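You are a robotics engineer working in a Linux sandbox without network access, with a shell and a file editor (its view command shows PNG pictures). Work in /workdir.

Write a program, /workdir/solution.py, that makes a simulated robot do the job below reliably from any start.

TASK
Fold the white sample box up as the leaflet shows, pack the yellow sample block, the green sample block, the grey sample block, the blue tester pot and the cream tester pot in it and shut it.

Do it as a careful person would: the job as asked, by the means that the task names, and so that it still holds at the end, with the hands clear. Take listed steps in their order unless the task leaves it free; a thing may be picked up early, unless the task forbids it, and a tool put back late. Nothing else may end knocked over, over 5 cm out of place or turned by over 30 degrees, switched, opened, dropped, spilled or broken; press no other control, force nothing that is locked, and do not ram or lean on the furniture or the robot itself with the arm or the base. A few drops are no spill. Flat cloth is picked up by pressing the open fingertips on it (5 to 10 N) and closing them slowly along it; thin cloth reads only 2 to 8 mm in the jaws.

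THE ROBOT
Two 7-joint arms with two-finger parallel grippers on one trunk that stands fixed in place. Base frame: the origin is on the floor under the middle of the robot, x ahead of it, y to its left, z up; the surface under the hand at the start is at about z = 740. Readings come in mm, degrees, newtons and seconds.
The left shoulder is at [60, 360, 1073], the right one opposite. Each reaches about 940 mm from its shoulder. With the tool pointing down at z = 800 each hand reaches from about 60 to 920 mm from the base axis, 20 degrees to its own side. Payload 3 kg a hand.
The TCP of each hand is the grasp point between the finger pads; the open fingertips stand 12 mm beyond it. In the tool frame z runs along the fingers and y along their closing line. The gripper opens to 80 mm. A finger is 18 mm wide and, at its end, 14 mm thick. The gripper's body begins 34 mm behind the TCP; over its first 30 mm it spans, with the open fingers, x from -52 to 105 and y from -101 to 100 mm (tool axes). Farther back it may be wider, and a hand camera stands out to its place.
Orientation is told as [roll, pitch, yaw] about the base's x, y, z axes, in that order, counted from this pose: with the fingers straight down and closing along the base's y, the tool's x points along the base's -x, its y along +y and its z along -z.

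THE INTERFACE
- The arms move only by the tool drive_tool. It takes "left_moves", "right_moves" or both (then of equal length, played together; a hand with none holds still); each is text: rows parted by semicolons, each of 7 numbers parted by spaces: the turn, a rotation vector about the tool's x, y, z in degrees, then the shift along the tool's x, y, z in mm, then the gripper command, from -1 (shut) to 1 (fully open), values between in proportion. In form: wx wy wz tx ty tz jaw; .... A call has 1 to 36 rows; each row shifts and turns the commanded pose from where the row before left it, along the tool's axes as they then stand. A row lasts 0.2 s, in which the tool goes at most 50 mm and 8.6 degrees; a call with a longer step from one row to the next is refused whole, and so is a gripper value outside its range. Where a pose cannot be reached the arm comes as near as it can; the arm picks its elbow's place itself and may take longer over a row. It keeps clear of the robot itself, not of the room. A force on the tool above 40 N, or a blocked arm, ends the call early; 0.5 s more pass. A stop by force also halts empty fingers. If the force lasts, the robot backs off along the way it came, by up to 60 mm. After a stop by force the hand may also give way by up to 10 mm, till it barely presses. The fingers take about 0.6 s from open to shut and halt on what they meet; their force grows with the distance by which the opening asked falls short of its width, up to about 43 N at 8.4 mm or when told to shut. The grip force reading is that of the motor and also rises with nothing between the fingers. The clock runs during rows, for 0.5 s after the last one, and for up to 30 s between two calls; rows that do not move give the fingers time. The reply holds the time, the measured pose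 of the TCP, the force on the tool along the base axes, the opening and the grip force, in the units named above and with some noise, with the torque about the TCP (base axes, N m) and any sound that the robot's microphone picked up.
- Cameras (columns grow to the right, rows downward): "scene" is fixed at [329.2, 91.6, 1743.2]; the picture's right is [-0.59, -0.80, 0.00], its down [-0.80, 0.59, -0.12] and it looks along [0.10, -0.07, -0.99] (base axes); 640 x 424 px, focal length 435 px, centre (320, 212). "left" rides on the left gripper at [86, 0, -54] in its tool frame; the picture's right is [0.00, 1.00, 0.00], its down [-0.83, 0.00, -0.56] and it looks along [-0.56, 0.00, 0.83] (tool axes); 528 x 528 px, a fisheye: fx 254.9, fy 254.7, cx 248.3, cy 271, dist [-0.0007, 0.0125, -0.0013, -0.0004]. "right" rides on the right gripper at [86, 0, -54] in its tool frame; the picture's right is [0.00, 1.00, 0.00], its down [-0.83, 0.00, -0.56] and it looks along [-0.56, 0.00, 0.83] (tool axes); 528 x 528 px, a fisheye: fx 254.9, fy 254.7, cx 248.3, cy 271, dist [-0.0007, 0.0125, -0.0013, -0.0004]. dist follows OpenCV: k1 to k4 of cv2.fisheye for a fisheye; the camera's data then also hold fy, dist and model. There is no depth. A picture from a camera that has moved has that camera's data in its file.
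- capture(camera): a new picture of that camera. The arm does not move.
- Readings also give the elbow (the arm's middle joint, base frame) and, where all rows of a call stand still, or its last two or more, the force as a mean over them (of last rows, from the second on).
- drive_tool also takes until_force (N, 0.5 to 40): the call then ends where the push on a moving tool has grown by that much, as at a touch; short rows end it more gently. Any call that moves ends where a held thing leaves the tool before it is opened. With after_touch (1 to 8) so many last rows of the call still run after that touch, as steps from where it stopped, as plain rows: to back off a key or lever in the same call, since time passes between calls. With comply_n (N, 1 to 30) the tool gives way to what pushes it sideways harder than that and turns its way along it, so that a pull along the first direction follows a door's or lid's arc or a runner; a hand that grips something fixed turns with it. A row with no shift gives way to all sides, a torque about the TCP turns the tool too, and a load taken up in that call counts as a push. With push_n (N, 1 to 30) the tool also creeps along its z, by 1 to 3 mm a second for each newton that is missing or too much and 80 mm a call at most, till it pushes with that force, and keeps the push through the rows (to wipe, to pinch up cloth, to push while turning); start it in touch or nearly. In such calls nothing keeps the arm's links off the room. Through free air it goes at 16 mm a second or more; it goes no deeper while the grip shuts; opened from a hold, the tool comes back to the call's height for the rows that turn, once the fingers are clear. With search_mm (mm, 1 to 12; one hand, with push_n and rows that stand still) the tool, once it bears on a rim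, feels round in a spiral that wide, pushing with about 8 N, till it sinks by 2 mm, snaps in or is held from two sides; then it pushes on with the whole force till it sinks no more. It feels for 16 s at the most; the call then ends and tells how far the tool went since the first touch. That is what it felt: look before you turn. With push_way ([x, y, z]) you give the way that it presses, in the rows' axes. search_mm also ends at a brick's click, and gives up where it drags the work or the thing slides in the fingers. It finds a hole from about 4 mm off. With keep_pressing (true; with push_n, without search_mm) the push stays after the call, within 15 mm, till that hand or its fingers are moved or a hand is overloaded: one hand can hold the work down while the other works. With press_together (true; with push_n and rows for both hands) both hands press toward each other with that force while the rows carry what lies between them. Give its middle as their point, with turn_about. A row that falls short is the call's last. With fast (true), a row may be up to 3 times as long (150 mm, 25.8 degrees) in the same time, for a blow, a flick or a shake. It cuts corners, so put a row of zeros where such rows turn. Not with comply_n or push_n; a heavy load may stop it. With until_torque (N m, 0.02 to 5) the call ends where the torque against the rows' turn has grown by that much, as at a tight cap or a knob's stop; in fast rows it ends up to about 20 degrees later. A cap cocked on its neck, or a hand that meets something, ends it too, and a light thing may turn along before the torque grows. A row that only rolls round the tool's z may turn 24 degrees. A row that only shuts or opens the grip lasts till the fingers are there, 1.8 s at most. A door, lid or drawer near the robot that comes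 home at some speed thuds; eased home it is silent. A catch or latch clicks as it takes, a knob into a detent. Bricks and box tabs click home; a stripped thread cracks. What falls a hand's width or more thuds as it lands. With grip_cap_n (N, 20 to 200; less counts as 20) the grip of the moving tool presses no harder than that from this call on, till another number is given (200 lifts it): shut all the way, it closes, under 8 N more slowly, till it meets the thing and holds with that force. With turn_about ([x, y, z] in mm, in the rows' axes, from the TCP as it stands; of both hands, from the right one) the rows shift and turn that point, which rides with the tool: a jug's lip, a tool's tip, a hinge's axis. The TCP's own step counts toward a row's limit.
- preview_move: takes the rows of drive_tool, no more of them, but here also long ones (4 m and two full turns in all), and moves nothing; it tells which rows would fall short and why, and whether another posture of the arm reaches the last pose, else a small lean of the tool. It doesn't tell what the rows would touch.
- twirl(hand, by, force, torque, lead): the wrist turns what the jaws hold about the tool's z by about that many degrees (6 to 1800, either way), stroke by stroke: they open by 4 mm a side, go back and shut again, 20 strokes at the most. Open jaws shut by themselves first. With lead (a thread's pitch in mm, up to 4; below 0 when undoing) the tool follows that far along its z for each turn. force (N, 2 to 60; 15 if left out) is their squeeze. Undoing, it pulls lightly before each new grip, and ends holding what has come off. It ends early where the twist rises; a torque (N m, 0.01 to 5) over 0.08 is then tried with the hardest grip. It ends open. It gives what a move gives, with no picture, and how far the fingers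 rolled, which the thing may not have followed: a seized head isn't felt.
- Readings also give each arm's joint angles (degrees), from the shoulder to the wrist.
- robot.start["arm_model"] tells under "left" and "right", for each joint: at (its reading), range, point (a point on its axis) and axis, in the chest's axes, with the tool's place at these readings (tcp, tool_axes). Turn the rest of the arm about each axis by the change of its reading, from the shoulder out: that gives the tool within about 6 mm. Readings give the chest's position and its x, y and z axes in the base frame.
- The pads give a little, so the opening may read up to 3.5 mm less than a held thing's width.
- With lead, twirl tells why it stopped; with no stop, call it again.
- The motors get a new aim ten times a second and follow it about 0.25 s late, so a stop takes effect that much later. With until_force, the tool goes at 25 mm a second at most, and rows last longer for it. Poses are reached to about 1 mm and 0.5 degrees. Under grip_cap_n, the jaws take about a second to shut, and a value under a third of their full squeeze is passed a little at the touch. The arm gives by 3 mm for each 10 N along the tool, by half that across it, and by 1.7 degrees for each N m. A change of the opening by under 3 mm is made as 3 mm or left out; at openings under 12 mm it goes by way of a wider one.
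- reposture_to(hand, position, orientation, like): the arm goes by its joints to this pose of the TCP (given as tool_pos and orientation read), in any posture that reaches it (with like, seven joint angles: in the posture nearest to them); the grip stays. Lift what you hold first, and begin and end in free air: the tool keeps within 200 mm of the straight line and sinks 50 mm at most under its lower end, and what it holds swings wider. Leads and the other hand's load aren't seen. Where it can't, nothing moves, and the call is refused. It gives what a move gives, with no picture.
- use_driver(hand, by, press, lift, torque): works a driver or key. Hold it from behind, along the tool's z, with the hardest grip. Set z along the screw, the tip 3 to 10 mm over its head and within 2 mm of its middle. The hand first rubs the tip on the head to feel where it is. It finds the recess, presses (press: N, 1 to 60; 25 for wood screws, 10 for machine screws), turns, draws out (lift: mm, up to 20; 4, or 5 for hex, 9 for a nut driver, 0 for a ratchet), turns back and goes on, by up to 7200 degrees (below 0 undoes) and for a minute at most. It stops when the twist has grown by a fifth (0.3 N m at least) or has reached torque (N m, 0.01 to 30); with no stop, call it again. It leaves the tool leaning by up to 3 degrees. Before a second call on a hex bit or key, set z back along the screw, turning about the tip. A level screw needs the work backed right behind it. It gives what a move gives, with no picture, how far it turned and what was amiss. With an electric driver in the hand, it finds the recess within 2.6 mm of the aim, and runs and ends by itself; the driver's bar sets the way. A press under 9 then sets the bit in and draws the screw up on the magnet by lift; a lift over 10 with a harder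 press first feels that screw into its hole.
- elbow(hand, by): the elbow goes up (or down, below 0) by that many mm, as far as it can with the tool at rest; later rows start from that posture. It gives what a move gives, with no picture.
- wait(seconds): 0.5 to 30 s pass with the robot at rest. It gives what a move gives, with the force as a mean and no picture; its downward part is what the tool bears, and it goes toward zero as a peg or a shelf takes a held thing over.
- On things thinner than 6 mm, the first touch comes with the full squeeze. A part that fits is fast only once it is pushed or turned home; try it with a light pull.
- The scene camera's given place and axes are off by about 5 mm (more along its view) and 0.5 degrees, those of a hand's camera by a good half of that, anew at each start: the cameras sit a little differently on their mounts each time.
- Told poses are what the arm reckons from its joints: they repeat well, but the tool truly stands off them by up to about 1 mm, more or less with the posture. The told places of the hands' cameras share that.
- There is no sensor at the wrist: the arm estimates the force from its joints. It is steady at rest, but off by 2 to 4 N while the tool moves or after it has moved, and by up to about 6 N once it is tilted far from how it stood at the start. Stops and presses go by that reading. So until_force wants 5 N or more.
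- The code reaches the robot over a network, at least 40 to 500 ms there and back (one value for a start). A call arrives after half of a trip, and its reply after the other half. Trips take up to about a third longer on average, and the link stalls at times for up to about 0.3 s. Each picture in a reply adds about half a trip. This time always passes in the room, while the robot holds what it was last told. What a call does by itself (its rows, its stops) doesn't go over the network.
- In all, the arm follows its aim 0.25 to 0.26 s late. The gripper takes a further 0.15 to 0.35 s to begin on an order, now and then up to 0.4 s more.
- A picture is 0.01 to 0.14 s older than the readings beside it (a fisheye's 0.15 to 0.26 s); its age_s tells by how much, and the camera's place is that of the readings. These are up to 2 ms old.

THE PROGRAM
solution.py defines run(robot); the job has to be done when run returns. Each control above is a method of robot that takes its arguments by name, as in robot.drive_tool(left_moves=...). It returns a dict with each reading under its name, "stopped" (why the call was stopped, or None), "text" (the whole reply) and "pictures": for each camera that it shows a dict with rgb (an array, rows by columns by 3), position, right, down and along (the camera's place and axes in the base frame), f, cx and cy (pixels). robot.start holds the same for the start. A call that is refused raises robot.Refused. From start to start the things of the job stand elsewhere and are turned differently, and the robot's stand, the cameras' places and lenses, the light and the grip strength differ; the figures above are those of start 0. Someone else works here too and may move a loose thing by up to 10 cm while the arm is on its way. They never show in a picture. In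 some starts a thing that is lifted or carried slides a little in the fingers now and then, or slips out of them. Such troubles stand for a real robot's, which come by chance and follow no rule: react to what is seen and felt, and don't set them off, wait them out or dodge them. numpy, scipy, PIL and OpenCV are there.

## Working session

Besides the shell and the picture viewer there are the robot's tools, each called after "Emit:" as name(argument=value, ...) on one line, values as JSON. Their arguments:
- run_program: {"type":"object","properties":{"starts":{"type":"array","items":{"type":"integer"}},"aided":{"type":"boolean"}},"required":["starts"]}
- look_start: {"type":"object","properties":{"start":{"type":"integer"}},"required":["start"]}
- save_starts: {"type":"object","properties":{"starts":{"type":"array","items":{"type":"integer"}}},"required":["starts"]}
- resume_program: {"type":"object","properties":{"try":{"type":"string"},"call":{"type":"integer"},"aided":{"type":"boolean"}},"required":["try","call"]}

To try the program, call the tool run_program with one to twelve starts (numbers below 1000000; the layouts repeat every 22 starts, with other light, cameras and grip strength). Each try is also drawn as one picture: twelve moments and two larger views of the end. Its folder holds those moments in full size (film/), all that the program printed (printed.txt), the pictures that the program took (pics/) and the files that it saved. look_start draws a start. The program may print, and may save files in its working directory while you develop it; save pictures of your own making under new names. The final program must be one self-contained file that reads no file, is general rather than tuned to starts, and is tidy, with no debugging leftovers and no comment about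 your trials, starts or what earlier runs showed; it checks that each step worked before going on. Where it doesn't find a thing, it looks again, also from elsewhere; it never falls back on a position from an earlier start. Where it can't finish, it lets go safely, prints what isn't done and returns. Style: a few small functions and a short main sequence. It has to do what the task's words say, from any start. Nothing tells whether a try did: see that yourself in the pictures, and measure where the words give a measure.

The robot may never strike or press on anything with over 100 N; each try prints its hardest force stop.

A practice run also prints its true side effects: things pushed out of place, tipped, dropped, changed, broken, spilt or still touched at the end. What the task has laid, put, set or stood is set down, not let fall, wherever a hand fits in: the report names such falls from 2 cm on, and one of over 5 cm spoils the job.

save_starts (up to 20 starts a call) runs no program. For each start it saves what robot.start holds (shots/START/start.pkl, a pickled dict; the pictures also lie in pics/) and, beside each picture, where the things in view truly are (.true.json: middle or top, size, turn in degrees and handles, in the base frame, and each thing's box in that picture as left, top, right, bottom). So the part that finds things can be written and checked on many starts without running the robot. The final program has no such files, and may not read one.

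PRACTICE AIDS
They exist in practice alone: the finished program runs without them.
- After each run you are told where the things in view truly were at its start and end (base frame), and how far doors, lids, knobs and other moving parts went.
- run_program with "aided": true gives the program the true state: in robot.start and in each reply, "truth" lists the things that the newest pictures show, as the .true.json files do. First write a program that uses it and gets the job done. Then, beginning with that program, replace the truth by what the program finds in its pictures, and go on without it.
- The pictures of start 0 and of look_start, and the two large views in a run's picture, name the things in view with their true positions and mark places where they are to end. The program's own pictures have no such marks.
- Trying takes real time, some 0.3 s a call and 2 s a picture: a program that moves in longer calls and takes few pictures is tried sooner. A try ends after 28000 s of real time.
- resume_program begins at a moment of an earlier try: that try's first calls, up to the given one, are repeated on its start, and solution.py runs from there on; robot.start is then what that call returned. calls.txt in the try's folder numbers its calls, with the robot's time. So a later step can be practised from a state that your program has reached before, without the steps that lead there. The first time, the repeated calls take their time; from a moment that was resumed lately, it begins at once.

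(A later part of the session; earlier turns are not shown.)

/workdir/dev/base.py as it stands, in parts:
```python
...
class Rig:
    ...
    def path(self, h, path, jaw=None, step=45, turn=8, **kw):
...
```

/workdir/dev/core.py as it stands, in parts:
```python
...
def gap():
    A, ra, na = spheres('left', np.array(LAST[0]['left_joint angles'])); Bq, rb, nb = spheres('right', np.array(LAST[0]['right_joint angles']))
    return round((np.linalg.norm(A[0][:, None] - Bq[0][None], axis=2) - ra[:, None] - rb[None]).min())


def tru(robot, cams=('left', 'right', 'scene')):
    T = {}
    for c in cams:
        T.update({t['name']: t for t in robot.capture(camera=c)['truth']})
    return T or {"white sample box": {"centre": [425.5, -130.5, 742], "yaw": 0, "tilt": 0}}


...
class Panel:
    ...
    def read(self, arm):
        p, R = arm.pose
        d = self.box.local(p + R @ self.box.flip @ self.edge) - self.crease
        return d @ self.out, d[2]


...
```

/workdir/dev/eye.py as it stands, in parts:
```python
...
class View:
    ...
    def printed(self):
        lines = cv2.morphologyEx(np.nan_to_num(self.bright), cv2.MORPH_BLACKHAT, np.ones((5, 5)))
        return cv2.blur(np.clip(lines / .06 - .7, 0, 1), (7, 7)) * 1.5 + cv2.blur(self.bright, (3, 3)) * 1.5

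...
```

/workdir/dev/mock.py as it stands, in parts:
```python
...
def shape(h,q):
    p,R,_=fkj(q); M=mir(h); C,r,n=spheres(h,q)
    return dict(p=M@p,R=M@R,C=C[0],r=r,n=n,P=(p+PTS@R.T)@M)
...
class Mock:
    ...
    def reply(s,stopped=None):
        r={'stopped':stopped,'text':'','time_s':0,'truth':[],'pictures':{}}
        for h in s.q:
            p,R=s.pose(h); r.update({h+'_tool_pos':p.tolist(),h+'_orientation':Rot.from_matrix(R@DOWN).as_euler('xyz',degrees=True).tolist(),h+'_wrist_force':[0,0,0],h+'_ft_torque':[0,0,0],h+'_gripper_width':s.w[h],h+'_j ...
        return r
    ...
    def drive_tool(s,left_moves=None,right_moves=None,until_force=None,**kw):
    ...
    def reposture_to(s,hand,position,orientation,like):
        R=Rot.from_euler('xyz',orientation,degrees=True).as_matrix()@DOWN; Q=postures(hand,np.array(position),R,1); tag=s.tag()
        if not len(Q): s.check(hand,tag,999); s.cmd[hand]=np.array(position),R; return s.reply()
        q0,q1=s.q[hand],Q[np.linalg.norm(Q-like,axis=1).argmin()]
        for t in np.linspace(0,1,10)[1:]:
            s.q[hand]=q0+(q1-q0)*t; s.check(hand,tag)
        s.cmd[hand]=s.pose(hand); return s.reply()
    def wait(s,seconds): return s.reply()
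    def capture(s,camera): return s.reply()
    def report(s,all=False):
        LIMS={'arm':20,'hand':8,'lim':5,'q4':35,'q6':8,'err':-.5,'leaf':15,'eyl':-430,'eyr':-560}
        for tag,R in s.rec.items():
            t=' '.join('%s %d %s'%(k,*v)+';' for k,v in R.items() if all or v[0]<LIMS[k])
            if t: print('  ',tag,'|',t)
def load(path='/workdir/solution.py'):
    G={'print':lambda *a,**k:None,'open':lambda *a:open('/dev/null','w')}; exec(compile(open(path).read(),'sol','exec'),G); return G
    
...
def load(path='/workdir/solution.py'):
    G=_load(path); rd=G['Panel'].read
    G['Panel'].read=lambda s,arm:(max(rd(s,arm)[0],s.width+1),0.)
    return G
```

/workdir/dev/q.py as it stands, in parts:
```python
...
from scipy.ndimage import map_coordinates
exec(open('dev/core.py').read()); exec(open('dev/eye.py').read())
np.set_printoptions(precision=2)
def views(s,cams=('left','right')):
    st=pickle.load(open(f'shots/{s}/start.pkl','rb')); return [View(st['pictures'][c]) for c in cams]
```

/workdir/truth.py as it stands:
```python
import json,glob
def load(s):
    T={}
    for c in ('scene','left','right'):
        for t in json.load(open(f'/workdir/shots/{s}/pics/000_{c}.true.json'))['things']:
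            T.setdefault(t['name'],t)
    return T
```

```bash
cd /workdir; mkdir -p src; python3 - <<'E'
s=open('dev/eye.py').read()
s=s.replace("(7, 7)) * 1.5 + cv2.blur(self.bright, (3, 3)) * 1.5","(7, 7)) * 3 + 0 * self.bright")
open('dev/eye.py','w').write(s)
import json
L=json.load(open('dev/leaf.json'))
L.update({'3':[812,-42,-86],'6':[849,88,-82],'7':[709,98,-92],'10':[708,-81,-93],'15':[814,19,-93],'17':[758,51,-90],'18':[745,-150,-84],'19':[741,28,-92],'21':[742,-89,-83]})
json.dump(L,open('dev/leaf.json','w'))
E
cat > src/a_base.py <<'E'
"""Fold the sample box, pack the five samples in it and shut it.

The box frame has its origin under the middle of the base and y toward the lid. The hand on
the side of the front wall is called front, the hand on the side of the lid is called back.
"""
import re

import cv2
import numpy as np
from scipy.ndimage import map_coordinates
from scipy.optimize import minimize
from scipy.spatial.transform import Rotation

X, Y, Z = np.eye(3)
DOWN = np.diag([-1.0, 1.0, -1.0])
TABLE = 740.0
TIP = 12.0


class Trouble(Exception):
    """A step did not come out as it should."""


# ---------------------------------------------------------------- geometry

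def rot(axis, degrees):
    return Rotation.from_rotvec(np.multiply.outer(np.radians(degrees), axis)).as_matrix()


def cs(degrees):
    return np.cos(np.radians(degrees)), np.sin(np.radians(degrees))


def wrap(degrees, period=360):
    return (degrees + period / 2) % period - period / 2


def grid(*ranges):
    axes = [np.arange(low, high + step / 2, step) for low, high, step in ranges]
    return np.stack(np.meshgrid(*axes), -1).reshape(-1, len(axes))


def stance(yaw, lean=0, tilt=0):
    """A turn of the hand from straight down: about z, then x (lean), then y (tilt)."""
    return rot(Y, tilt) @ rot(X, lean) @ rot(Z, yaw)


def above(pose, by):
    return pose[0] + by * Z, pose[1]


class Frame:
    """A frame on the table top; side = -1 mirrors its y, so that one recipe serves both hands."""

    def __init__(self, x, y, yaw, side=1):
        self.x, self.y, self.yaw, self.side = x, y, yaw, side
        self.flip = np.diag([1.0, side, 1.0])
        self.axes = rot(Z, yaw) @ self.flip
        self.origin = np.array([x, y, TABLE])

    def __call__(self, *point):
        return self.origin + self.axes @ np.array(point, float)

    def local(self, points):
        return (points - self.origin) @ self.axes

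    def pose(self, point, turn, tool=(0, 0, TIP)):
        """The pose of the TCP that brings a point of the tool to a point of this frame."""
        R = self.axes @ turn @ DOWN @ self.flip
        return self(*point) - R @ self.flip @ np.array(tool, float), R

    def toward(self, other, share):
        return Frame(*(self.origin + share * (other.origin - self.origin))[:2], self.yaw + share * (other.yaw - self.yaw), self.side)


E
cat > src/b_eye.py <<'E'
# ---------------------------------------------------------------- seeing

def outline(corners, drop=0, spacing=12):
    """Rows of (x, y, z, normal x, normal y, height of the side face) along anticlockwise corners."""
    rows = []
    for a, b in zip(np.array(corners, float), np.array(corners[1:], float)):
        count = max(1, round(np.linalg.norm(b - a) / spacing))
        normal = np.cross(b - a, Z)[:2] / np.linalg.norm((b - a)[:2])
        rows += [(*(a + (b - a) * (k + .5) / count), *normal, drop) for k in range(count)]
    return np.array(rows)


def mirrored(*parts):
    half = np.vstack(parts)
    return np.vstack([half, half * [-1, 1, 1, -1, 1, 1]])


WINGS = mirrored(outline([(87, 143, 2), (115, 178, 2), (115, 260, 2), (87, 270, 2)], 2, 6))
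FLAP = mirrored(outline([(69, 290, 2), (61, 320, 2), (0, 320, 2)], 2, 6))
FRONT = mirrored(outline([(0, -180, 3), (77, -180, 3), (77, -142, 3)], 3, 6))
SIDES = mirrored(outline([(128.5, -75, 3), (128.5, 75, 3)], 3, 6))
EARS = mirrored(outline([(126.5, -125, 3), (126.5, -85, 3)], 3, 6), outline([(126.5, 85, 3), (126.5, 120, 3)], 3, 6))
TRAY = mirrored(outline([(0, -83, 50), (83, -83, 50), (83, 70, 48.5)], 48, 6))
BLANK = np.vstack([WINGS, FLAP, FRONT, SIDES, EARS])
LEAFLET = mirrored(outline([(0, -4, 0), (208, -4, 0)]), outline([(208, 4, 0), (208, 64, 125)]),
                   outline([(0, 42, 80), (200, 42, 80)], 0, 24))
BLOCK = mirrored(outline([(0, -27.5, 18), (20, -27.5, 18), (20, 27.5, 18), (0, 27.5, 18)], 18, 10),
                 outline([(0, -9.5, 18), (15, -9.5, 18), (15, -22.5, 18), (0, -22.5, 18)], 0, 5))
POT = mirrored(outline([(21 * cs(a)[1], -21 * cs(a)[0], 19) for a in range(0, 181, 18)], 8))
HUES = {'yellow sample block': (.33, -.68), 'green sample block': (-.32, -.41), 'grey sample block': (0, 0),
        'blue tester pot': (-.58, .4), 'cream tester pot': (.17, -.33)}


class View:
    """A picture as log brightness and hue, with the table as its neutral grey."""

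    def __init__(self, picture, mount=np.zeros(6)):
        self.lens = picture
        self.remount(mount)
        rgb = cv2.GaussianBlur(picture['rgb'].astype(np.float32), (0, 0), .7) + 3
        if picture.get('model') == 'fisheye':
            rows, columns = np.indices(rgb.shape[:2])
            rgb[(rows > 330) | (np.hypot(columns - picture['cx'], rows - picture['cy']) > 265)] = np.nan
        table = grid((350, 800, 15), (-320, 320, 15), (TABLE, TABLE, 1))
        rgb /= [np.nanmedian(self.sample(rgb[..., k] / rgb.mean(2), table)) for k in range(3)]
        chroma = (rgb[..., ::2] - rgb[..., 1:2]) / rgb.mean(2, keepdims=True)
        self.bright = np.log(rgb.mean(2))
        self.hue = chroma / (np.linalg.norm(chroma, axis=2, keepdims=True) + .3)

    def remount(self, mount):
        """Correct the camera's told place by a shift (mm) and a turn (fifths of a degree)."""
        axes = np.array([self.lens[key] for key in ('right', 'down', 'along')]).T
        self.place, self.axes = self.lens['position'] + axes @ mount[:3], axes @ rot(mount[3:], .2)

    def sample(self, image, points):
        lens = self.lens
        x, y, z = np.moveaxis((points - self.place) @ self.axes, -1, 0)
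        r = np.hypot(x, y) + 1e-9
        t = np.minimum(np.arctan2(r, z), 1.5)
        t = t * np.polyval([*lens['dist'][::-1], 1], t * t) if lens.get('model') == 'fisheye' else np.tan(t)
        pixels = [lens['cy'] + lens.get('fy', lens['f']) * t * y / r, lens['cx'] + lens['f'] * t * x / r]
        return map_coordinates(image, pixels, order=1, cval=np.nan)

    def white(self):
        return self.bright / .6

    def printed(self):
        lines = cv2.morphologyEx(np.nan_to_num(self.bright), cv2.MORPH_BLACKHAT, np.ones((5, 5)))
        return 3 * cv2.blur(np.clip(lines / .06 - .7, 0, 1), (7, 7)) + 0 * self.bright

    def like(self, hue):
        if not any(hue):
            return -self.bright / .3 - 3 * np.linalg.norm(self.hue, axis=2)
        return np.exp(-2.5 * ((self.hue - hue) ** 2).sum(2) / np.dot(hue, hue))

    def steps(self, image, shape, poses, reach):
        """For each pose (x, y, yaw) and outline point, how much the image falls from inside to outside."""
        c, s = cs(poses[:, 2:])
        edge, normal = (np.stack([c * x - s * y, s * x + c * y, 0 * c * x], -1) for x, y in (shape.T[:2], shape.T[3:5]))
        edge += (poses * [1, 1, 0])[:, None] + np.outer(TABLE + shape[:, 2], Z)
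        seen_face = (((self.place - edge) * normal).sum(2) > 0) * shape[:, 5]
        outside = edge + reach * normal - seen_face[..., None] * Z
        return np.clip(self.sample(image, edge - reach * normal) - self.sample(image, outside), -1, 1)


def fit(views, paint, shape, poses, step, finest=2):
    """Beam search for the pose at which the outline parts the painted pictures best, and its score."""
    images = [paint(view) for view in views]
    around = grid(*[(-1, 1, 1)] * 3) * [1, 1, 114 / np.ptp(shape[:, :2], axis=0).max()]
    while True:
        points = shape[::1 + len(poses) * len(shape) // 2000000]
        steps = np.array([view.steps(image, points, poses, max(step, finest)) for view, image in zip(views, images)])
        scores = np.nansum(steps, (0, 2)) / np.maximum(np.isfinite(steps).sum((0, 2)), .7 * len(points))
        if step < .2:
            return poses[scores.argmax()], scores.max()
        step /= 2
        best = poses[np.argsort(-scores)[:int(10 + 10 * step)]]
        poses = np.unique((best[:, None] + around * step).reshape(-1, 3).round(3), axis=0)


def calibrate(views, pose):
    """The error of a camera's mount that makes its views of the flat blank agree."""
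    images = [view.white() for view in views]

    def misfit(guess, reach):
        for view in views:
            view.remount(guess[3:])
        at = (pose + guess[:3] * [1, 1, .2])[None]
        return .002 * guess[3:] @ guess[3:] - sum(np.nansum(view.steps(image, BLANK, at, reach)) for view, image in zip(views, images))

    guess = np.zeros(9)
    for reach in (6, 3, 2):
        guess = minimize(misfit, guess, (reach,), options={'eps': .02, 'maxiter': 60}).x
    return guess[3:]


E
cat > src/c_arm.py <<'E'
# ---------------------------------------------------------------- the arms

SHOULDER = np.array([60, -360, 1073.0])
LIMITS = np.array([[-164, -99, -164, 6, -164, -33, -209], [164, 99, 164, 174, 164, 179, 119]])
LINKS = [(0, (0, -55, 0), (0, 55, 0), 60), (1, (0, 0, -310), (0, 0, -200), 58), (1, (0, 45, -190), (0, 85, 0), 46),
         (2, (0, 0, 0), (-88, 0, 0), 50), (2, (-88, 0, -35), (-88, 0, 75), 46)]
HAND = np.vstack([grid((-22, 22, 44), (-102, 102, 34), (-100, -34, 66)), grid((-52, 105, 157), (-20, 20, 40), (-84, -36, 48)),
                  grid((-9, 9, 18), (-54, 54, 108), (TIP, TIP, 1))])


def postures(p, R):
    """Joint angles with which the right arm reaches a pose, sampled along its last joint."""
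    q7, branch = grid((-209, 119, 2), (-1, 1, 2)).T
    R6 = R @ rot(Z, -q7)
    d = p - R6 @ [-88, 0, 207] - SHOULDER
    upper, lower = np.hypot(82.5, 316), np.hypot(82.5, 384)
    dx, _, dz = np.einsum('ni,nij->jn', d, R6)
    with np.errstate(invalid='ignore'):
        bend = np.arccos(((d * d).sum(1) - upper ** 2 - lower ** 2) / (2 * upper * lower))
        q4 = np.degrees(bend + np.arctan(82.5 / 316) + np.arctan(82.5 / 384))
        c, s = cs(q4)
        a, b = 82.5 * c - 316 * s - 82.5, 82.5 * s + 316 * c + 384
        q6 = wrap(-np.degrees(np.arctan2(dx, dz) + branch * np.arccos(b / np.hypot(dx, dz))) - 90) + 90
    q4, q6, q7, a, b, d, R6 = (v[np.isfinite(q6)] for v in (q4, q6, q7, a, b, d, R6))
    if not len(q6):
        return np.zeros((0, 7))
    R5 = R6 @ rot(Y, -q6)
    x, y, _ = np.einsum('ni,nij->jn', (d - b[:, None] * R5[:, :, 2]) / a[:, None], R5)
    q5 = np.degrees(np.arctan2(-y, x))
    shoulder = Rotation.from_matrix(R5 @ rot(Z, -q5) @ rot(Y, -q4)).as_euler('ZYZ', degrees=True)
    return np.column_stack([shoulder, q4, q5, q6, q7])


def balls(q):
    """Centres and radii of balls that cover the right arm from its elbow on, for rows of joint angles."""
    R3 = Rotation.from_euler('ZYZ', q[:, :3], degrees=True).as_matrix()
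    R4 = R3 @ rot(Y, q[:, 3])
    R5 = R4 @ rot(Z, q[:, 4])
    elbow = SHOULDER + R3 @ [82.5, 0, 316]
    wrist = elbow + R4 @ [-82.5, 0, 384]
    frames = (elbow, R4), (wrist, R5), (wrist, R5 @ rot(Y, q[:, 5]))
    centres = [frames[k][0] + frames[k][1] @ v for k, a, b, _ in LINKS for v in np.linspace(a, b, 5)]
    return np.stack(centres, 1), np.repeat([link[3] for link in LINKS], 5)


class Arm:
    def __init__(self, bench, name):
        self.bench, self.robot, self.name = bench, bench.robot, name
        self.side = 1 if name == 'left' else -1
        self.mirror = np.diag([1.0, -self.side, 1.0])
        self.mount = np.zeros(6)
        self.take(self.robot.start)
        self.aim, self.jaw = self.pose, self.width

    def take(self, reply):
        keys = 'tool_pos', 'orientation', 'gripper_width', 'joint angles'
        position, turn, self.width, self.joints = (np.array(reply[f'{self.name}_{key}'], float) for key in keys)
        self.pose = position, Rotation.from_euler('xyz', turn, degrees=True).as_matrix() @ DOWN
        self.bench.heard += reply['text'].count('click')
        return reply

    def look(self):
        self.robot.wait(seconds=.5)
        return View(self.robot.capture(camera=self.name)['pictures'][self.name], self.mount)

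    def rows(self, poses, step):
        """Rows of drive_tool through the poses, each with the pose at which it ends."""
        (p0, R0), rows = self.aim, []
        for p, R in poses:
            turn = Rotation.from_matrix(R0.T @ R).as_rotvec(degrees=True)
            n = int(np.ceil(max(1, np.linalg.norm(p - p0) / step, np.linalg.norm(turn) / 8.4)))
            for k in range(n):
                shift = (R0 @ rot(turn, k / n)).T @ (p - p0) / n
                text = ' '.join('%.3f' % v for v in (*turn / n, *shift, min(1, self.jaw / 40 - 1)))
                rows.append((text, (p0 + (p - p0) * (k + 1) / n, R0 @ rot(turn, (k + 1) / n))))
            p0, R0 = p, R
        return rows

    def move(self, *poses, jaw=None, step=45, **options):
        """Drive through the poses; tells whether until_force ended the move."""
        self.jaw = self.jaw if jaw is None else jaw
        while poses:
            rows = self.rows(poses, step)
            reply = self.take(self.robot.drive_tool(**{self.name + '_moves': ';'.join(text for text, _ in rows[:36])}, **options))
            self.aim, poses = rows[:36][-1][1], [pose for _, pose in rows[36:]]
            if reply['stopped'] or 'out of reach' in reply['text']:
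                self.aim = self.pose
                if 'left the tool' in reply['text']:
                    poses = [pose for _, pose in rows[int(re.search(r'in row (\d+)', reply['text'])[1]) - 1:]]
                elif reply['stopped'] and 'until_force' in options and 'its limit' not in reply['text']:
                    return True
                else:
                    raise Trouble(f'the {self.name} arm was held up')
        return False

    def grip(self, jaw, **options):
        self.move(*[self.aim] * 3, jaw=jaw, **options)

    def touch(self, pose, force=6):
        return self.move(pose, step=2, until_force=force)

    def press(self, force):
        self.move(*[self.aim] * 5, push_n=force, keep_pressing=True)

    def rise(self, height):
        """Lift the fingertips straight up to a height over the table."""
        self.take(self.robot.wait(seconds=.5))
        self.aim = self.pose
        self.move(above(self.aim, max(0, TABLE + TIP + height - self.aim[0][2])), step=25)
        self.aim = self.pose

    def plan(self, pose):
        """The best joint angles for a pose, and the room (mm) that they leave all round."""
        q = postures(self.mirror @ pose[0], self.mirror @ pose[1] @ self.mirror)
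        if not len(q):
            return None, -np.inf
        centres, radii = balls(q)
        elbow = centres[:, 2]
        room = np.min([(self.bench.off_leaflet(centres @ self.mirror) - radii).min(1),
                       3 * np.minimum(q - LIMITS[0], LIMITS[1] - q).min(1), 3 * (q[:, 3] - 35),
                       3 * (q[:, 5] - 3), 3 * (125 - np.abs(q[:, 4])), elbow[:, 2] - 1060], axis=0)
        best = np.argmin(np.abs(elbow[:, 1] + self.bench.elbow_room(self)) + 15 * np.maximum(0, 30 - room))
        return q[best], min(room[best], self.bench.off_leaflet(pose[0] + HAND @ pose[1].T).min())

    def go(self, pose):
        """Travel by the joints to a pose in free air."""
        joints, room = self.plan(pose)
        if room < 0:
            raise Trouble(f'the {self.name} arm has no room')
        turn = Rotation.from_matrix(pose[1] @ DOWN).as_euler('xyz', degrees=True)
        self.take(self.robot.reposture_to(hand=self.name, position=pose[0].tolist(), orientation=turn.tolist(), like=joints.tolist()))
        self.aim = self.pose

    def rest(self):
        pose = np.array([600, 300 * self.side, 1130]), DOWN
        if np.linalg.norm(self.pose[0] - pose[0]) > 5:
            self.rise(max(120, self.pose[0][2] - TABLE + 20))
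            self.go(pose)


E
```

```text
(no output)
```

```bash
cd /workdir; cat > src/d_bench.py <<'E'
# ---------------------------------------------------------------- the bench

class Item:
    def __init__(self, name, x, y, yaw):
        self.name, self.frame, self.block = name, Frame(x, y, yaw), 'block' in name

    def off(self, points):
        half, radius = ((20, 27.5), 0) if self.block else ((0, 0), 21)
        return np.linalg.norm(np.maximum(np.abs(self.frame.local(points)[..., :2]) - half, 0), axis=-1) - radius

    def width(self, turn):
        return 42 if not self.block else 55 if abs(wrap(turn, 180)) < 45 else 40

    def grasp(self, turn):
        return self.frame.pose((0, 0, 8), stance(turn))


def fit_item(views, name, spots, finest):
    block = 'block' in name
    poses = np.array([(x, y, yaw) for x, y, _ in spots for yaw in range(0, 360 if block else 1, 20)])
    pose, score = fit(views, lambda view: view.like(HUES[name]), BLOCK if block else POT, poses, 7, finest)
    return Item(name, *pose) if score > .3 else None


class Bench:
    """The two arms and what their cameras have found."""

    def __init__(self, robot):
        self.robot, self.heard = robot, 0
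        self.leaflet, self.box, self.upright = None, None, False
        self.items, self.packed = {}, []
        self.arms = [Arm(self, 'left'), Arm(self, 'right')]

    def elbow_room(self, arm):
        return 420

    def off_leaflet(self, points):
        if not self.leaflet:
            return points[..., 2] - TABLE - 265
        u, v, z = np.moveaxis(self.leaflet.local(points), -1, 0)
        return np.max([np.abs(u) - 210, .44 * z - .9 * v, z - 265, v - 195], axis=0)

    def room(self, item, turn):
        """How far the hand that grasps an item keeps from the leaflet, the open box and the other items."""
        p, R = item.grasp(turn)
        half = item.width(turn) / 2 + 6
        body = p + HAND @ R.T
        fingers = p + grid((-9, 9, 9), (-half - 14, half + 14, half / 3), (0, 0, 1)) @ R.T
        rooms = [self.off_leaflet(body).min()]
        rooms += [other.off(fingers).min() + 5 for other in self.items.values() if other.name != item.name]
        if self.upright:
            x, y, z = self.box.local(np.vstack([body, fingers])).T
            rooms.append(np.max([np.abs(x) - 83, -83 - y, y - 290, np.where(y < 75, z - 45, -99)], axis=0).min() + 5)
        return min(rooms)

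    def rest(self):
        for arm in self.arms:
            if arm.pose[0][2] < TABLE + 100:
                arm.rise(120)
        for arm in self.arms:
            arm.rest()

    def survey(self):
        self.rest()
        self.views = [arm.look() for arm in self.arms]

    def find_leaflet(self):
        poses = np.vstack([grid((620, 880, 12), (-200, 200, 12), (-104, -76, 3.5)), grid((380, 560, 12), (-200, 250, 12), (76, 104, 3.5))])
        pose, score = fit(self.views, View.printed, LEAFLET, poses, 12, 8)
        if score < .3:
            raise Trouble('the leaflet is not to be seen')
        self.leaflet = Frame(*pose)

    def find_box(self, shape):
        """Fit an outline to the newest views: where the box was, else all over the table."""
        searches = [(grid((300, 820, 16), (-300, 300, 16), (0, 355, 5)), 16)]
        if self.box:
            last = np.array([self.box.x, self.box.y, self.box.yaw + 90 - 90 * self.box.side])
            searches = [(last + grid((-2 * step, 2 * step, step / 2), (-2 * step, 2 * step, step / 2), (-step, step, step / 4)), step / 2) for step in (8,)]
            searches.append((last + grid((-120, 120, 8), (-120, 120, 8), (-30, 30, 3)), 8))
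        for poses, step in searches:
            (x, y, yaw), score = fit(self.views, View.white, shape, poses, step)
            if score > .35:
                self.box = Frame(x, y, wrap(yaw, 180), 1 if abs(wrap(yaw)) < 90 else -1)
                self.back, self.front = self.arms[::self.box.side]
                return self.box
        raise Trouble('the box is not to be seen')

    def find_items(self):
        spots = grid((-350, 350, 7), (-400, 110, 7), (0, 0, 1))
        spots = spots[(np.abs(spots[:, 0]) > 225) | (spots[:, 1] < -20)] @ self.leaflet.axes.T + self.leaflet.origin
        found = [fit_item(self.views, name, spots, 3) for name in HUES if name not in self.packed]
        self.items.update({item.name: item for item in found if item})

    def berth(self, least, y):
        """Where the box is to lie: square to the leaflet, clear of it and within reach."""
        yaw, y = wrap(self.leaflet.yaw + 90, 180), y * self.box.side
        foot = self.leaflet.x - np.tan(np.radians(yaw)) * (y - self.leaflet.y)
        gap = np.clip(680 - foot, least, 260) if self.leaflet.yaw > 0 else -260
        return Frame(foot + gap, y, yaw, self.box.side)


def get_ready(bench):
    """Find the leaflet and the blank, and learn from the blank how each camera sits."""
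    bench.survey()
    bench.find_leaflet()
    box = bench.find_box(BLANK)
    for arm, first in zip(bench.arms, bench.views):
        views = [first]
        middle = np.clip(box(0, 60, 300), (520, -120, 0), (640, 120, 2000))
        for yaw in (0, -80, -160):
            arm.go((middle, stance(yaw * arm.side) @ DOWN))
            views.append(arm.look())
        arm.rest()
        arm.mount = calibrate(views, fit(views, View.white, BLANK, grid((300, 820, 16), (-300, 300, 16), (0, 355, 5)), 16, 4)[0])


# ---------------------------------------------------------------- moving the samples

def take(bench, arm, item, turn):
    """Look at an item from close by and grasp it."""
    arm.go(above(item.grasp(turn), 110))
    arm.grip(80)
    seen = fit_item([arm.look()], item.name, item.frame.origin + grid((-126, 126, 7), (-126, 126, 7), (0, 0, 1)), 1.5)
    if not seen:
        raise Trouble(f'the {item.name} is not where it was')
    yaw = item.frame.yaw + wrap(seen.frame.yaw - item.frame.yaw, 180) * item.block
    seen = bench.items[item.name] = Item(item.name, seen.frame.x, seen.frame.y, yaw)
    if bench.room(seen, turn) < 2 or arm.plan(seen.grasp(turn))[1] < 0:
        raise Trouble(f'there is no room to grasp the {item.name}')
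    arm.move(above(seen.grasp(turn), 60), above(seen.grasp(turn), 24), jaw=item.width(turn) + 14)
    if arm.move(seen.grasp(turn), step=4, until_force=8):
        raise Trouble(f'the fingers came down on the {item.name}')
    arm.grip(0, grip_cap_n=20)
    if not -5 < arm.width - item.width(turn) < 12:
        raise Trouble(f'the {item.name} was not grasped')


def put(arm, way, pose):
    """Carry what the hand holds along a way, set it down and let go."""
    width = float(arm.width)
    arm.move(*way, above(pose, 22), step=25)
    if arm.width < width - 12:
        raise Trouble('a sample slipped out of the fingers')
    arm.move(pose, step=4, until_force=8)
    arm.grip(width + 7)
    arm.move(above(arm.aim, 25), step=10)


def grasps(bench, item, turns):
    """The ways (room, arm, turn) to grasp an item, the roomiest first."""
    ways = []
    for turn in turns:
        room = bench.room(item, turn)
        for arm in bench.arms if room > 4 else ():
            near = arm.side * item.frame.y / 100
            ways.append((min(room, arm.plan(item.grasp(turn))[1], 20) + near - abs(wrap(turn, 90)) * item.block, arm, turn))
    return sorted((way for way in ways if way[0] > -20), key=lambda way: -way[0])


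def shift(bench, item, zone, wanted=lambda item: True):
    """Set an item down at the nearest free spot outside a zone."""
    spots = grid((-330, 330, 10), (-150, -50, 10), (0, 0, 1))
    cost = np.linalg.norm(spots - bench.leaflet.local(item.frame.origin), axis=1) - spots[:, 1]
    spots = [bench.leaflet(*spot)[:2] for spot in spots[np.argsort(cost)]]
    turns = [turn for turn in range(0, 360, 15) if abs(wrap(turn, 90)) < 20]
    for _, arm, turn in grasps(bench, item, turns):
        joints = arm.plan(item.grasp(turn))[0]
        for x, y in (spot for spot in spots if abs(spot[1]) < 295):
            for yaw in (90, 0, 180, 270):
                square = turn - wrap(turn, 90) * item.block
                moved = Item(item.name, x, y, bench.leaflet.yaw + yaw - square)
                if moved.off(zone).min() < 8 or bench.room(moved, square) < 10:
                    continue
                there, room = arm.plan(moved.grasp(square))
                if room > 8 and abs(there[6] - joints[6]) < 150 and wanted(moved):
                    take(bench, arm, item, turn)
                    goal = moved.grasp(square)
                    put(arm, [above(arm.aim, 45), above(goal, 45)], goal)
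                    bench.items[item.name] = moved
                    return
    raise Trouble(f'there is no free spot for the {item.name}')


def footprint(box, shape):
    """Points all over the table area that the box covers."""
    points = np.vstack([shape, TRAY, WINGS * .7, FLAP * .85])[:, :3]
    return np.vstack([points * [k, 1, 0] for k in (0, .3, .6, 1)]) @ box.axes.T + box.origin


def packing_ways(bench, item, slot):
    """The ways (arm, turn, pose in the box) to pack an item straight into a slot, the best first."""
    _, x, y, yaws = slot
    ways = []
    for score, arm, turn in grasps(bench, item, range(0, 360, 180 if item.block else 30)):
        for yaw in yaws:
            pose = bench.box.pose((x, y, 11), stance(yaw))
            (start, first), (end, room) = arm.plan(item.grasp(turn)), arm.plan(pose)
            if min(first, room) > 8 and abs(end[6] - start[6]) < 170:
                ways.append((score + min(room, 20) - abs(end[6] - start[6]) / 15, arm, turn, pose))
    return sorted(ways, key=lambda way: -way[0])


SLOTS = [('block', 0, 52, [90]), ('pot', 0, 5, [90, -90]), ('pot', 0, -42, [90, -90]),
         ('block', -47, -2, [0, 180]), ('block', 47, -2, [0, 180])]


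def pack(bench, slot):
    """Put a sample of the slot's kind into it."""
    box = prepare(bench, TRAY, 250, -120)
    items = [item for item in bench.items.values() if slot[0] in item.name]
    if not items:
        raise Trouble(f'no {slot[0]} is to be seen')
    if not any(packing_ways(bench, item, slot) for item in items):
        item = min(items, key=lambda item: box.local(item.frame.origin)[1])
        shift(bench, item, footprint(box, TRAY), lambda moved: packing_ways(bench, moved, slot))
        bench.rest()
        items = [bench.items[item.name]]
    (_, arm, turn, pose), item = max(((way, item) for item in items for way in packing_ways(bench, item, slot)), key=lambda pair: pair[0][0])
    take(bench, arm, item, turn)
    x, y, _ = box.local(arm.aim[0])
    corners = [(x, y), (200 * np.sign(x), y), (200 * np.sign(x), -30)] if y > -30 or abs(x) > 200 else [(x, y)]
    way = [(box(*corner, 82), arm.aim[1]) for corner in corners + [(0, -30)]]
    put(arm, way + [(way[-1][0], pose[1]), above(pose, 59)], pose)
    arm.move(above(arm.aim, 40), (way[-1][0] + 80 * Z, pose[1]))
    bench.packed.append(bench.items.pop(item.name).name)


# ---------------------------------------------------------------- moving the box

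def low_corner(turn):
    return 9 * np.sign(round(turn[2, 0], 3))


def hold(arm, box, point, turn, jaw, force=26):
    """Press the card down at a point."""
    spot = box.pose(point, turn, (low_corner(turn), 0, TIP))
    arm.go(above(spot, 110))
    arm.grip(jaw)
    arm.move(above(spot, 7))
    if not arm.touch(above(spot, -6)):
        raise Trouble('there is no card to hold down')
    arm.press(force)


def along(arm, box, target):
    """The poses of a hand that rides with the box to a new place."""
    frames = [box.toward(target, share) for share in np.linspace(0, 1, 7)[1:]]
    return [(frame(*box.local(arm.aim[0])), frame.axes @ box.axes.T @ arm.aim[1]) for frame in frames]


def slide(bench, target):
    """Slide the box over the table with the fingertips on its lid."""
    hold(bench.back, bench.box, (0, 150, 2), stance(-90), 80, 10)
    bench.back.move(*along(bench.back, bench.box, target), step=10, push_n=10)
    bench.box = target


def carry_tray(bench, target, tipped=0):
    """Take the tray by a side wall, set it on its base and slide it to a place."""
    arm, crease = bench.front, np.array([0, 81.5, 1.5])

    def wall(angle, z=30):
        return bench.box.pose(crease + rot(X, -angle) @ ([-81.5, -40, z] - crease), stance(90, -angle))

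    arm.go(wall(tipped, 110))
    arm.move(wall(tipped, 70), wall(tipped), jaw=40, step=20)
    arm.grip(0, grip_cap_n=20)
    if not 1.5 < arm.width < 6:
        raise Trouble('the side wall was not grasped')
    arm.move(*[wall(angle) for angle in range(tipped, -1, -2)])
    arm.move(*along(arm, bench.box, target), step=10)
    arm.grip(30)
    bench.box, bench.upright = target, True


def prepare(bench, shape, least, y, fingers=()):
    """Look at the bench, clear the samples out of the way and bring the box to its berth."""
    for _ in range(12):
        bench.survey()
        box, _ = bench.find_box(shape), bench.find_items()
        target = bench.berth(least, y)
        zone = np.vstack([footprint(box.toward(target, share), shape) for share in np.linspace(0, 1, 9)]
                         + [target(*spot, 0) + grid((-16, 16, 16), (-16, 16, 16), (0, 0, 1)) for spot in fingers])
        in_the_way = [item for item in bench.items.values() if item.off(zone).min() < 3]
        if in_the_way:
            shift(bench, max(in_the_way, key=lambda item: bench.leaflet.local(item.frame.origin)[1]), zone)
        elif np.linalg.norm(target.origin - box.origin) > 9 or abs(target.yaw - box.yaw) > 3.5:
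            (carry_tray if bench.upright else slide)(bench, target)
        else:
            return box
    raise Trouble('the box does not come to lie clear')


E
cat > src/e_fold.py <<'E'
# ---------------------------------------------------------------- folding

class Panel:
    """A panel of the blank and the finger edge that folds it, in the upright plane across its crease."""

    def __init__(self, box, crease, out, width, turn, wedge=0, jaw=0, edge=None):
        self.box, self.width, self.jaw = box, width, jaw
        self.crease, self.out = np.array([*crease, 0.0]), np.array([*out, 0.0])
        self.turn = rot(np.cross(Z, self.out), wedge) @ turn
        face = (40 if jaw else -14) * np.sign(turn[:, 1] @ self.out)
        self.edge = np.array(edge or (low_corner(turn), face, TIP))

    def at(self, u, z):
        return self.box.pose(self.crease + self.out * u + Z * z, self.turn, self.edge)

    def behind(self, angle, radius):
        c, s = cs(angle)
        return self.at(radius * c + 1.5 * s, 1.5 + radius * s - 1.5 * c)

    def read(self, arm):
        p, R = arm.pose
        d = self.box.local(p + R @ self.box.flip @ self.edge) - self.crease
        return d @ self.out, d[2]

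    def lifting(self, low, end):
        L = self.width
        return [self.at(L + 8, 3)] + [self.at((L - 4) * cs(a)[0], max(3, (L - 3) * cs(a)[1] - low - a / 18)) for a in range(10, end + 1, 7)]


def scoop(arm, panel, give=5.5, more=2.5):
    """Press on a flat panel's cut edge and lift it by friction, so that a finger can get under it."""
    L = panel.width
    arm.go(panel.at(L + 7, 100))
    arm.grip(panel.jaw)
    arm.move(panel.at(L + 7, 5))
    arm.move(panel.at(L + 7, -2), step=2)
    floor, aim = panel.read(arm)[1] - 1, L + 1.5 - give
    for _ in range(4):
        arm.move(panel.at(aim, floor), step=3)
        edge = panel.read(arm)[0]
        load = edge - aim
        if abs(load - give) < .7:
            break
        aim -= 1.1 * (give - load)

    def arc(angle):
        c, s = cs(angle)
        press = load + more * np.interp(angle, (0, 10, 22, 40), (0, 1, 1, -1))
        return panel.at(edge - L + (L - press) * c, floor + (L - press + press * c) * s)

    c, s = cs(45)
    arm.move(*map(arc, np.r_[np.arange(0, 20, 85 / L), np.arange(20, 47, 170 / L)]))
    note('scoop', floor + 1, edge - L, load, np.hypot(*np.subtract(panel.read(arm), (edge - L, 0))) - L)
    arm.move(panel.at((L + 6) * c, (L + 6) * s), panel.at(L + 8, (L + 6) * s), step=10)


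def overbend(arm, panel, peak, dwell):
    """Push a lifted panel past upright and hold it there, since the card springs back."""
    L = panel.width
    way = panel.lifting(6, 80) + [panel.behind(a, L - 9) for a in [*range(90, peak, 8), peak]]
    arm.move(way[0])
    arm.move(*way[1:], step=8)
    arm.robot.wait(seconds=dwell)
    arm.move(*[panel.behind(a, L - 9) for a in range(peak, 70, -20)], panel.at(15, L + 15), step=15)


def fold_side(bench, s, shape):
    box = prepare(bench, shape, 210, -25, [(138, -28), (-138, -28)])
    hold(bench.back, box, (-34 * s, 57, 3), stance(-90, -5), 64)
    panel = Panel(box, (81.5 * s, -28), (s, 0), 47, stance(90, 15), 2.6, 80)
    scoop(bench.front, panel)
    overbend(bench.front, panel, 153, 28)
    bench.front.rest()


def fold_ear(arm, box, sx, sy):
    def pose(angle, yaw, up=41):
        swing = rot(Y, 8 * sx) @ rot(Z, sx * sy * angle)
        return box.pose([81.5 * sx, 78.3 * sy, 1.5] + swing @ [0, 38 * sy - 2, up], swing @ stance(yaw), (0, 0, 0))

    yaw = max((90, -90), key=lambda yaw: min(arm.plan(pose(angle, yaw))[1] for angle in range(0, 150, 24)))
    arm.go(pose(0, yaw, 110))
    arm.grip(50)
    arm.move(pose(0, yaw), step=20)
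    arm.grip(0, grip_cap_n=20)
    arm.move(*[pose(angle, yaw) for angle in np.linspace(0, 146, 20)[1:]])
    if not 1.5 < arm.width < 6:
        raise Trouble('the ear was not held')
    arm.robot.wait(seconds=10)
    arm.move(*[pose(angle, yaw) for angle in np.linspace(146, 85, 9)[1:]])
    arm.grip(25)
    arm.move(pose(85, yaw, 110))


def fold_ears(bench, sy):
    box = prepare(bench, np.vstack([WINGS, FLAP, FRONT]), 190, -5)
    worker, holder = (bench.front, bench.back)[::-sy]
    hold(holder, box, (0, 30 - 180 * sy, 3), stance(90 * sy, 10 * sy), 80)
    for sx in (1, -1):
        fold_ear(worker, box, sx, sy)
    worker.rest()


def fold_front(bench):
    """Raise the front wall, roll its inner wall over the ears and squeeze the tabs home."""
    box, arm, turn = prepare(bench, np.vstack([WINGS, FLAP, FRONT]), 190, -5, [(45, -205)]), bench.front, stance(180)

    def finger(angle, back):
        (c, s), (c2, s2) = cs(angle), cs(2 * angle)
        return box.pose((45, -81.5 + 6.6 * s + 33 * s2 - 1.5 * c2 - back, 48.8 + 6.6 * c + 33 * c2 + 1.5 * s2), turn)

    hold(bench.back, box, (-12, 80, 3), stance(0), 80)
    scoop(arm, Panel(box, (45, -81.5), (0, -1), 101, stance(180, 0, 6), -2), 5, 2)
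    way = Panel(box, (45, -81.5), (0, -1), 101, turn).lifting(10, 87)
    arm.move(way[0])
    arm.move(*way[1:], step=12)
    arm.move(*[finger(angle, 14) for angle in range(0, 40, 5)], step=8)
    for jaw in (16, 32, 50):
        arm.move(*[finger(35, 14 + jaw / 2)] * 3, jaw=jaw)
    for angle, jaw in ((42, 50), (48, 52), (54, 51), (60, 41), (66, 35), (72, 30)):
        arm.move(*[finger(angle, jaw / 2)] * 3, jaw=jaw)
    arm.move(box.pose((45, -68.4, 12.5), turn), step=4)
    bench.back.rise(15)
    arm.move(*[box.pose((45, -78.2, 14.5), turn)] * 4, jaw=0, grip_cap_n=200)
    width = float(arm.width)
    arm.grip(40)
    arm.rest()
    if width > 12:
        raise Trouble('the inner wall did not go down')


def press_front(bench):
    box = prepare(bench, np.vstack([WINGS, FLAP]), 190, -100)
    hold(bench.front, box, (0, -78, 52), stance(90, 10), 70, 20)


def raise_back(bench):
    """Fold the back crease by tipping the tray over while the lid is held flat."""
    box, arm = prepare(bench, np.vstack([WINGS, FLAP]), 190, -100), bench.front

    def finger(angle, press):
        return box.pose([0, 81.5, 1.5] + rot(X, -angle) @ [0, press - 164.5, 12], stance(90, 10), (-9, 0, TIP))

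    hold(bench.back, box, (0, 254, 2), stance(-90, -20), 80, 22)
    arm.go(above(finger(0, -15), 110))
    arm.grip(0)
    arm.move(above(finger(0, -15), 20), finger(0, -8))
    arm.move(finger(0, 4), step=3)
    arm.move(*[finger(angle, 4 if angle < 30 else 2) for angle in np.linspace(0, 92, 36)[1:]])
    arm.robot.wait(seconds=20)
    arm.move(*[finger(angle, 1) for angle in range(92, 55, -3)], finger(56, -25))
    arm.rest()


def fold_flap(bench):
    """Bend the flap only a little: its spring against the front wall is what keeps the lid shut."""
    box = prepare(bench, np.vstack([WINGS, FLAP]), 190, -100, [(0, 343)])
    hold(bench.front, box, (0, 147, 2), stance(90), 80, 28)
    scoop(bench.back, Panel(box, (0, 281.3), (0, 1), 39, stance(0, 0, 8), -3), 4.5, 1.5)
    overbend(bench.back, Panel(box, (0, 281.3), (0, 1), 39, stance(-90, -8), edge=(-9, 0, TIP)), 96, .5)
    bench.back.rest()


def fold_wing(bench, s, shape):
    box = prepare(bench, shape, 212 - 23 * s, -100, [(137 * s, 244)])
    hold(bench.front, box, (-10 * s, 147, 2), stance(90), 70, 28)
    scoop(bench.back, Panel(box, (77 * s, 240), (s, 0), 38, stance(-90, -8), -3), 4.5, 1.5)
    overbend(bench.back, Panel(box, (77 * s, 248), (s, 0), 38, stance(-90, -15)), 160, 15)
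    bench.back.rest()


def shut(bench):
    """Swing the lid over, steer its flap in behind the front wall and press it level."""
    box, front, back = prepare(bench, TRAY, 190, -120), bench.front, bench.back

    def lid(angle):
        c, s = cs(angle)
        hinge, radius, up = (1.5, 195 + angle / 12, 22) if angle <= 70 else (1.5, 179, 0)
        if angle > 90:
            hinge, radius = 48.3, np.interp(angle, (94, 118), (132, 92))
        return box.pose((0, 81.5 + radius * c + 1.5 * s, hinge + radius * s - 1.5 * c), stance(-90, -20), (-9, 0, TIP - up))

    def flap(angle, radius=38, back=0):
        (c, s), (c2, s2) = cs(22), cs(angle)
        return box.pose((0, 81.5 - 153 * c - radius * c2 - back, 48.3 + 153 * s - radius * s2), stance(90, 24), (-9, 0, TIP - 8))

    hold(front, box, (0, -80, 51), stance(90, 28), 70, 10)
    back.go(box.pose((0, 340, 150), stance(-90, -20)))
    back.move(lid(26), jaw=0)
    back.move(*map(lid, range(30, 132, 4)), step=15)
    front.rise(56)
    front.move(flap(0, 90), jaw=60)
    back.move(*map(lid, [*range(134, 159, 4), 159]), step=15)
    front.move(flap(26, 70), flap(26, 45), step=15)
    front.move(flap(26, 39), *map(flap, range(29, 88, 3)), step=3)
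    for angle, way in ((161, 1), (163, 3), (165, 5), (167, 6.5), (169, 8)):
        back.move(lid(angle), step=1.5)
        front.move(flap(86, 38, way), step=3)
    front.move(flap(86, 38, 20), step=3)
    front.move(flap(0, 130))
    back.move(*map(lid, range(170, 183)))
    back.robot.wait(seconds=20)
    back.move(above(back.aim, 25), step=2)


# ---------------------------------------------------------------- the job

def steps():
    """The job as (what is done, function, arguments), in the leaflet's order."""
    far = lambda shape: shape[shape[:, 0] > 0]
    return [('find the blank', get_ready),
            ('fold the near side up', fold_side, -1, BLANK),
            ('fold the far side up', fold_side, 1, np.vstack([WINGS, FLAP, FRONT, far(SIDES), far(EARS)])),
            ('fold the front ears in', fold_ears, -1),
            ('fold the back ears in', fold_ears, 1),
            ('fold the front wall', fold_front),
            ('press the front wall home', press_front),
            ('fold the back wall up', raise_back),
            ('fold the flap in', fold_flap),
            ('fold the near wing in', fold_wing, -1, WINGS),
            ('fold the far wing in', fold_wing, 1, far(WINGS)),
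            ('set the box on its base', lambda bench: (bench.rest(), carry_tray(bench, bench.box, 40))),
            *[(f'pack a {slot[0]}', pack, slot) for slot in SLOTS],
            ('shut the lid', shut)]


def run(robot):
    bench = Bench(robot)
    for _, step, *arguments in steps():
        step(bench, *arguments)
    bench.rest()
E
cat > dev/dry2.py <<'E'
import sys,json,pickle,traceback; sys.path[:0]=['.','dev']
import glob,truth,numpy as np
from mock import Mock
LEAF=json.load(open('dev/leaf.json'))
def build():
    G={'note':lambda *a:None}; exec(compile(''.join(open(f).read() for f in sorted(glob.glob('src/[a-e]_*.py'))),'sol','exec'),G); return G
def dry(s,verbose=False):
    G=build(); T=truth.load(s); st=pickle.load(open(f'shots/{s}/start.pkl','rb')); Frame=G['Frame']; L=Frame(*LEAF[str(s%22)])
    m=Mock(st['left_joint angles'],st['right_joint angles'],(L(0,96,0)[:2],L.yaw)); B=G['Bench']; A=G['Arm']; cnt={'shift':0,'slide':0,'carry_tray':0}
    name=['']
    m.tag=lambda:name[0]+'/'+[f.name for f in traceback.extract_stack() if f.filename=='sol' and f.name not in('move','go','grip','touch','rise','press','<lambda>')][-1]
    A.look=lambda a:None; B.find_leaflet=lambda b:setattr(b,'leaflet',L)
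    def fb(b,shape):
        if not b.box:
            t=T['white sample box']; b.box=Frame(*t['centre'][:2],G['wrap'](t['yaw'],180),1 if abs(t['yaw'])<90 else -1)
        b.back,b.front=b.arms[::b.box.side]; return b.box
    B.find_box=fb; G['fit']=lambda *a:(0,0); G['calibrate']=lambda *a:0
    b=B(m); b.items={n:G['Item'](n,*T[n]['centre'][:2],T[n]['yaw']) for n in G['HUES']}; B.find_items=lambda b:None
    G['fit_item']=lambda v,n,*a:b.items[n]
    rd=G['Panel'].read; G['Panel'].read=lambda p,arm:(max(rd(p,arm)[0],p.width+1),0.)
    tk=G['take']; W=[3]
    def take(bench,arm,item,turn): W[0]=item.width(turn); m.floor=W[0]; tk(bench,arm,item,turn)
    G['take']=take; pt=G['put']
    def put(*a): pt(*a); m.floor=3
    G['put']=put
    dt=m.drive_tool
    def drive(**k):
        if k.get('until_force')==8: k.pop('until_force')
        dt2=dt(**k)
        for h in m.w: dt2[h+'_gripper_width']=max(m.w[h],m.floor)
        return dt2
    m.floor=3; m.drive_tool=drive
    for k in cnt:
        def w(*a,_f=G[k],_k=k): cnt[_k]+=1; return _f(*a)
        G[k]=w
    try:
        for i,(n,f,*a) in enumerate(G['steps']()): name[0]='%d %s'%(i,f.__name__); f(b,*a)
        b.rest(); r='ok'
    except G['Trouble'] as e: r='TROUBLE %s %s'%(name[0],e)
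    print(s,'side',b.box.side,'leaf',LEAF[str(s%22)],r,cnt); m.report(); sys.stdout.flush()
for s in map(int,sys.argv[1:]): dry(s)
E
time (python3 dev/dry2.py 4 > v/o1.txt 2>&1 & python3 dev/dry2.py 12 > v/o2.txt 2>&1; wait); cut -c1-170 v/o1.txt v/o2.txt
```

```text
4 side 1 leaf [688, -40, -91.0] ok {'shift': 2, 'slide': 3, 'carry_tray': 2}
   0 get_ready/rest | eyl -431 ;
   0 get_ready/get_ready | eyl -432 ;
   1 fold_side/hold | eyl -460 ;
   2 fold_side/rest | eyl -455 ;
   2 fold_side/hold | eyl -447 ;
   3 fold_ears/rest | eyl -445 ;
   3 fold_ears/hold | q6 2 l; eyl -432 ;
   4 fold_ears/rest | q6 6 l; eyl -445 ;
   4 fold_ears/fold_ear | eyl -562 ;
   5 fold_front/hold | eyl -440 ;
   5 fold_front/fold_front | hand 5 body/l7;
   6 press_front/rest | eyl -436 ;
   6 press_front/hold | q6 7 r;
   7 raise_back/hold | q6 2 l;
   7 raise_back/raise_back | q6 2 r;
   8 fold_flap/rest | q6 0 l; eyl -513 ;
   8 fold_flap/scoop | eyl -438 ;
   8 fold_flap/overbend | eyl -508 ;
   9 fold_wing/rest | eyl -553 ;
   9 fold_wing/scoop | eyl -547 ;
   9 fold_wing/overbend | eyl -532 ;
   10 fold_wing/rest | eyl -464 ;
   10 fold_wing/scoop | eyl -447 ;
   10 fold_wing/overbend | eyl -448 ;
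   11 <lambda>/carry_tray | lim 4 r2; eyr -609 ;
   12 pack/rest | eyr -619 ;
   12 pack/take | eyl -444 ;
   12 pack/put | leaf 11 lcam;
   13 pack/rest | eyl -430 ;
   15 pack/take | leaf 13 rbody;
   15 pack/put | leaf 13 rbody;
   16 pack/rest | eyl -454 ;
   16 pack/take | eyl -470 ;
   17 shut/rest | eyl -433 ;
   17 shut/shut | q6 5 l;
12 side 1 leaf [447, -2, 98.0] ok {'shift': 6, 'slide': 5, 'carry_tray': 3}
   0 get_ready/rest | eyl -452 ;
   0 get_ready/get_ready | eyl -456 ;
   1 fold_side/take | leaf 3 rplate; eyl -481 ;
   1 fold_side/put | leaf -7 rplate; eyl -446 ;
   1 fold_side/rest | leaf 11 rplate; eyl -473 ;
   1 fold_side/hold | eyl -507 ;
   2 fold_side/rest | eyl -502 ;
   2 fold_side/hold | eyl -505 ;
   2 fold_side/scoop | arm 12 l6/plate;
   2 fold_side/overbend | arm 13 l6/plate;
   3 fold_ears/rest | eyl -501 ;
   3 fold_ears/hold | eyl -474 ;
   4 fold_ears/rest | eyl -470 ;
   4 fold_ears/fold_ear | eyl -503 ;
   5 fold_front/hold | eyl -492 ;
   5 fold_front/fold_front | hand 5 body/l7;
   6 press_front/rest | eyl -487 ;
   6 press_front/hold | eyl -466 ;
   7 raise_back/hold | eyl -457 ;
   8 fold_flap/rest | eyl -499 ;
   8 fold_flap/scoop | eyl -456 ;
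   8 fold_flap/overbend | eyl -500 ;
   9 fold_wing/rest | eyl -489 ;
   9 fold_wing/hold | eyl -495 ;
   9 fold_wing/scoop | eyl -446 ;
   9 fold_wing/overbend | eyl -436 ; leaf 13 lbody;
   10 fold_wing/rest | eyl -511 ;
   10 fold_wing/hold | eyl -509 ;
   10 fold_wing/scoop | eyl -500 ;
   10 fold_wing/overbend | eyl -471 ;
   11 <lambda>/carry_tray | lim 0 r2;
   12 pack/rest | lim 1 r2; eyr -576 ;
   12 pack/take | leaf 9 rplate;
   12 pack/put | eyr -563 ;
   13 pack/put | lim 0 r7;
   14 pack/rest | eyl -498 ;
   14 pack/take | eyl -479 ; leaf 9 rplate;
   14 pack/put | eyl -476 ; eyr -591 ;
   15 pack/rest | leaf 12 rplate;
   15 pack/take | lim 0 r7; leaf -9 rplate;
   15 pack/put | lim 1 r7; leaf 0 rplate;
   16 pack/take | leaf -7 rplate;
   16 pack/put | leaf 1 rplate;
   17 shut/rest | eyl -444 ;
   17 shut/shut | eyl -437 ;
real	0m10.048s
user	0m17.103s
sys	0m0.314s
```

```bash
cd /workdir; python3 - <<'E'
import sys; sys.path[:0]=['.','dev']
import truth,json,numpy as np,cv2
L=json.load(open('dev/leaf.json'))
for s in range(40):
    T=truth.load(s)
    o=[(n[:14],t.get('centre') or t.get('top'),t.get('size'),t.get('yaw')) for n,t in T.items() if 'door' in n]
    if o and (s%22 in (1,5,12,13,20,0,7,6) ): print(s,L[str(s%22)],o)
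print([ (t.get('centre') or t.get('top'),t.get('size'),t.get('foot_top_z')) for s in (0,1,5,12,13,20) for n,t in truth.load(s).items() if 'barrel' in n])
ims=[cv2.imread(f'shots/{s}/pics/000_scene.png') for s in (34,35,23,27)]
cv2.imwrite('v/a.png',np.vstack([np.hstack(ims[:2]),np.hstack(ims[2:])]))
E
```

```text
0 [715, 31, -94.0] [('utility room d', [866.0, -491.0, 1021.0], None, None)]
7 [709, 98, -92] [('utility room d', [866.0, -491.0, 1021.0], None, None)]
12 [447, -2, 98.0] [('utility room d', [284.0, 491.0, 1021.0], None, None)]
[([804.0, 493.0, 815.0], [88.0, 72.0, 150.0], [740.0, 890.0]), ([396.0, -393.0, 815.0], [88.0, 72.0, 150.0], [740.0, 890.0]), ([346.0, -493.0, 815.0], [88.0, 72.0, 150.0], [740.0, 890.0]), ([346.0, -343.0, 815.0], [88.0, 72.0, 150.0], [740.0, 890.0])]
```

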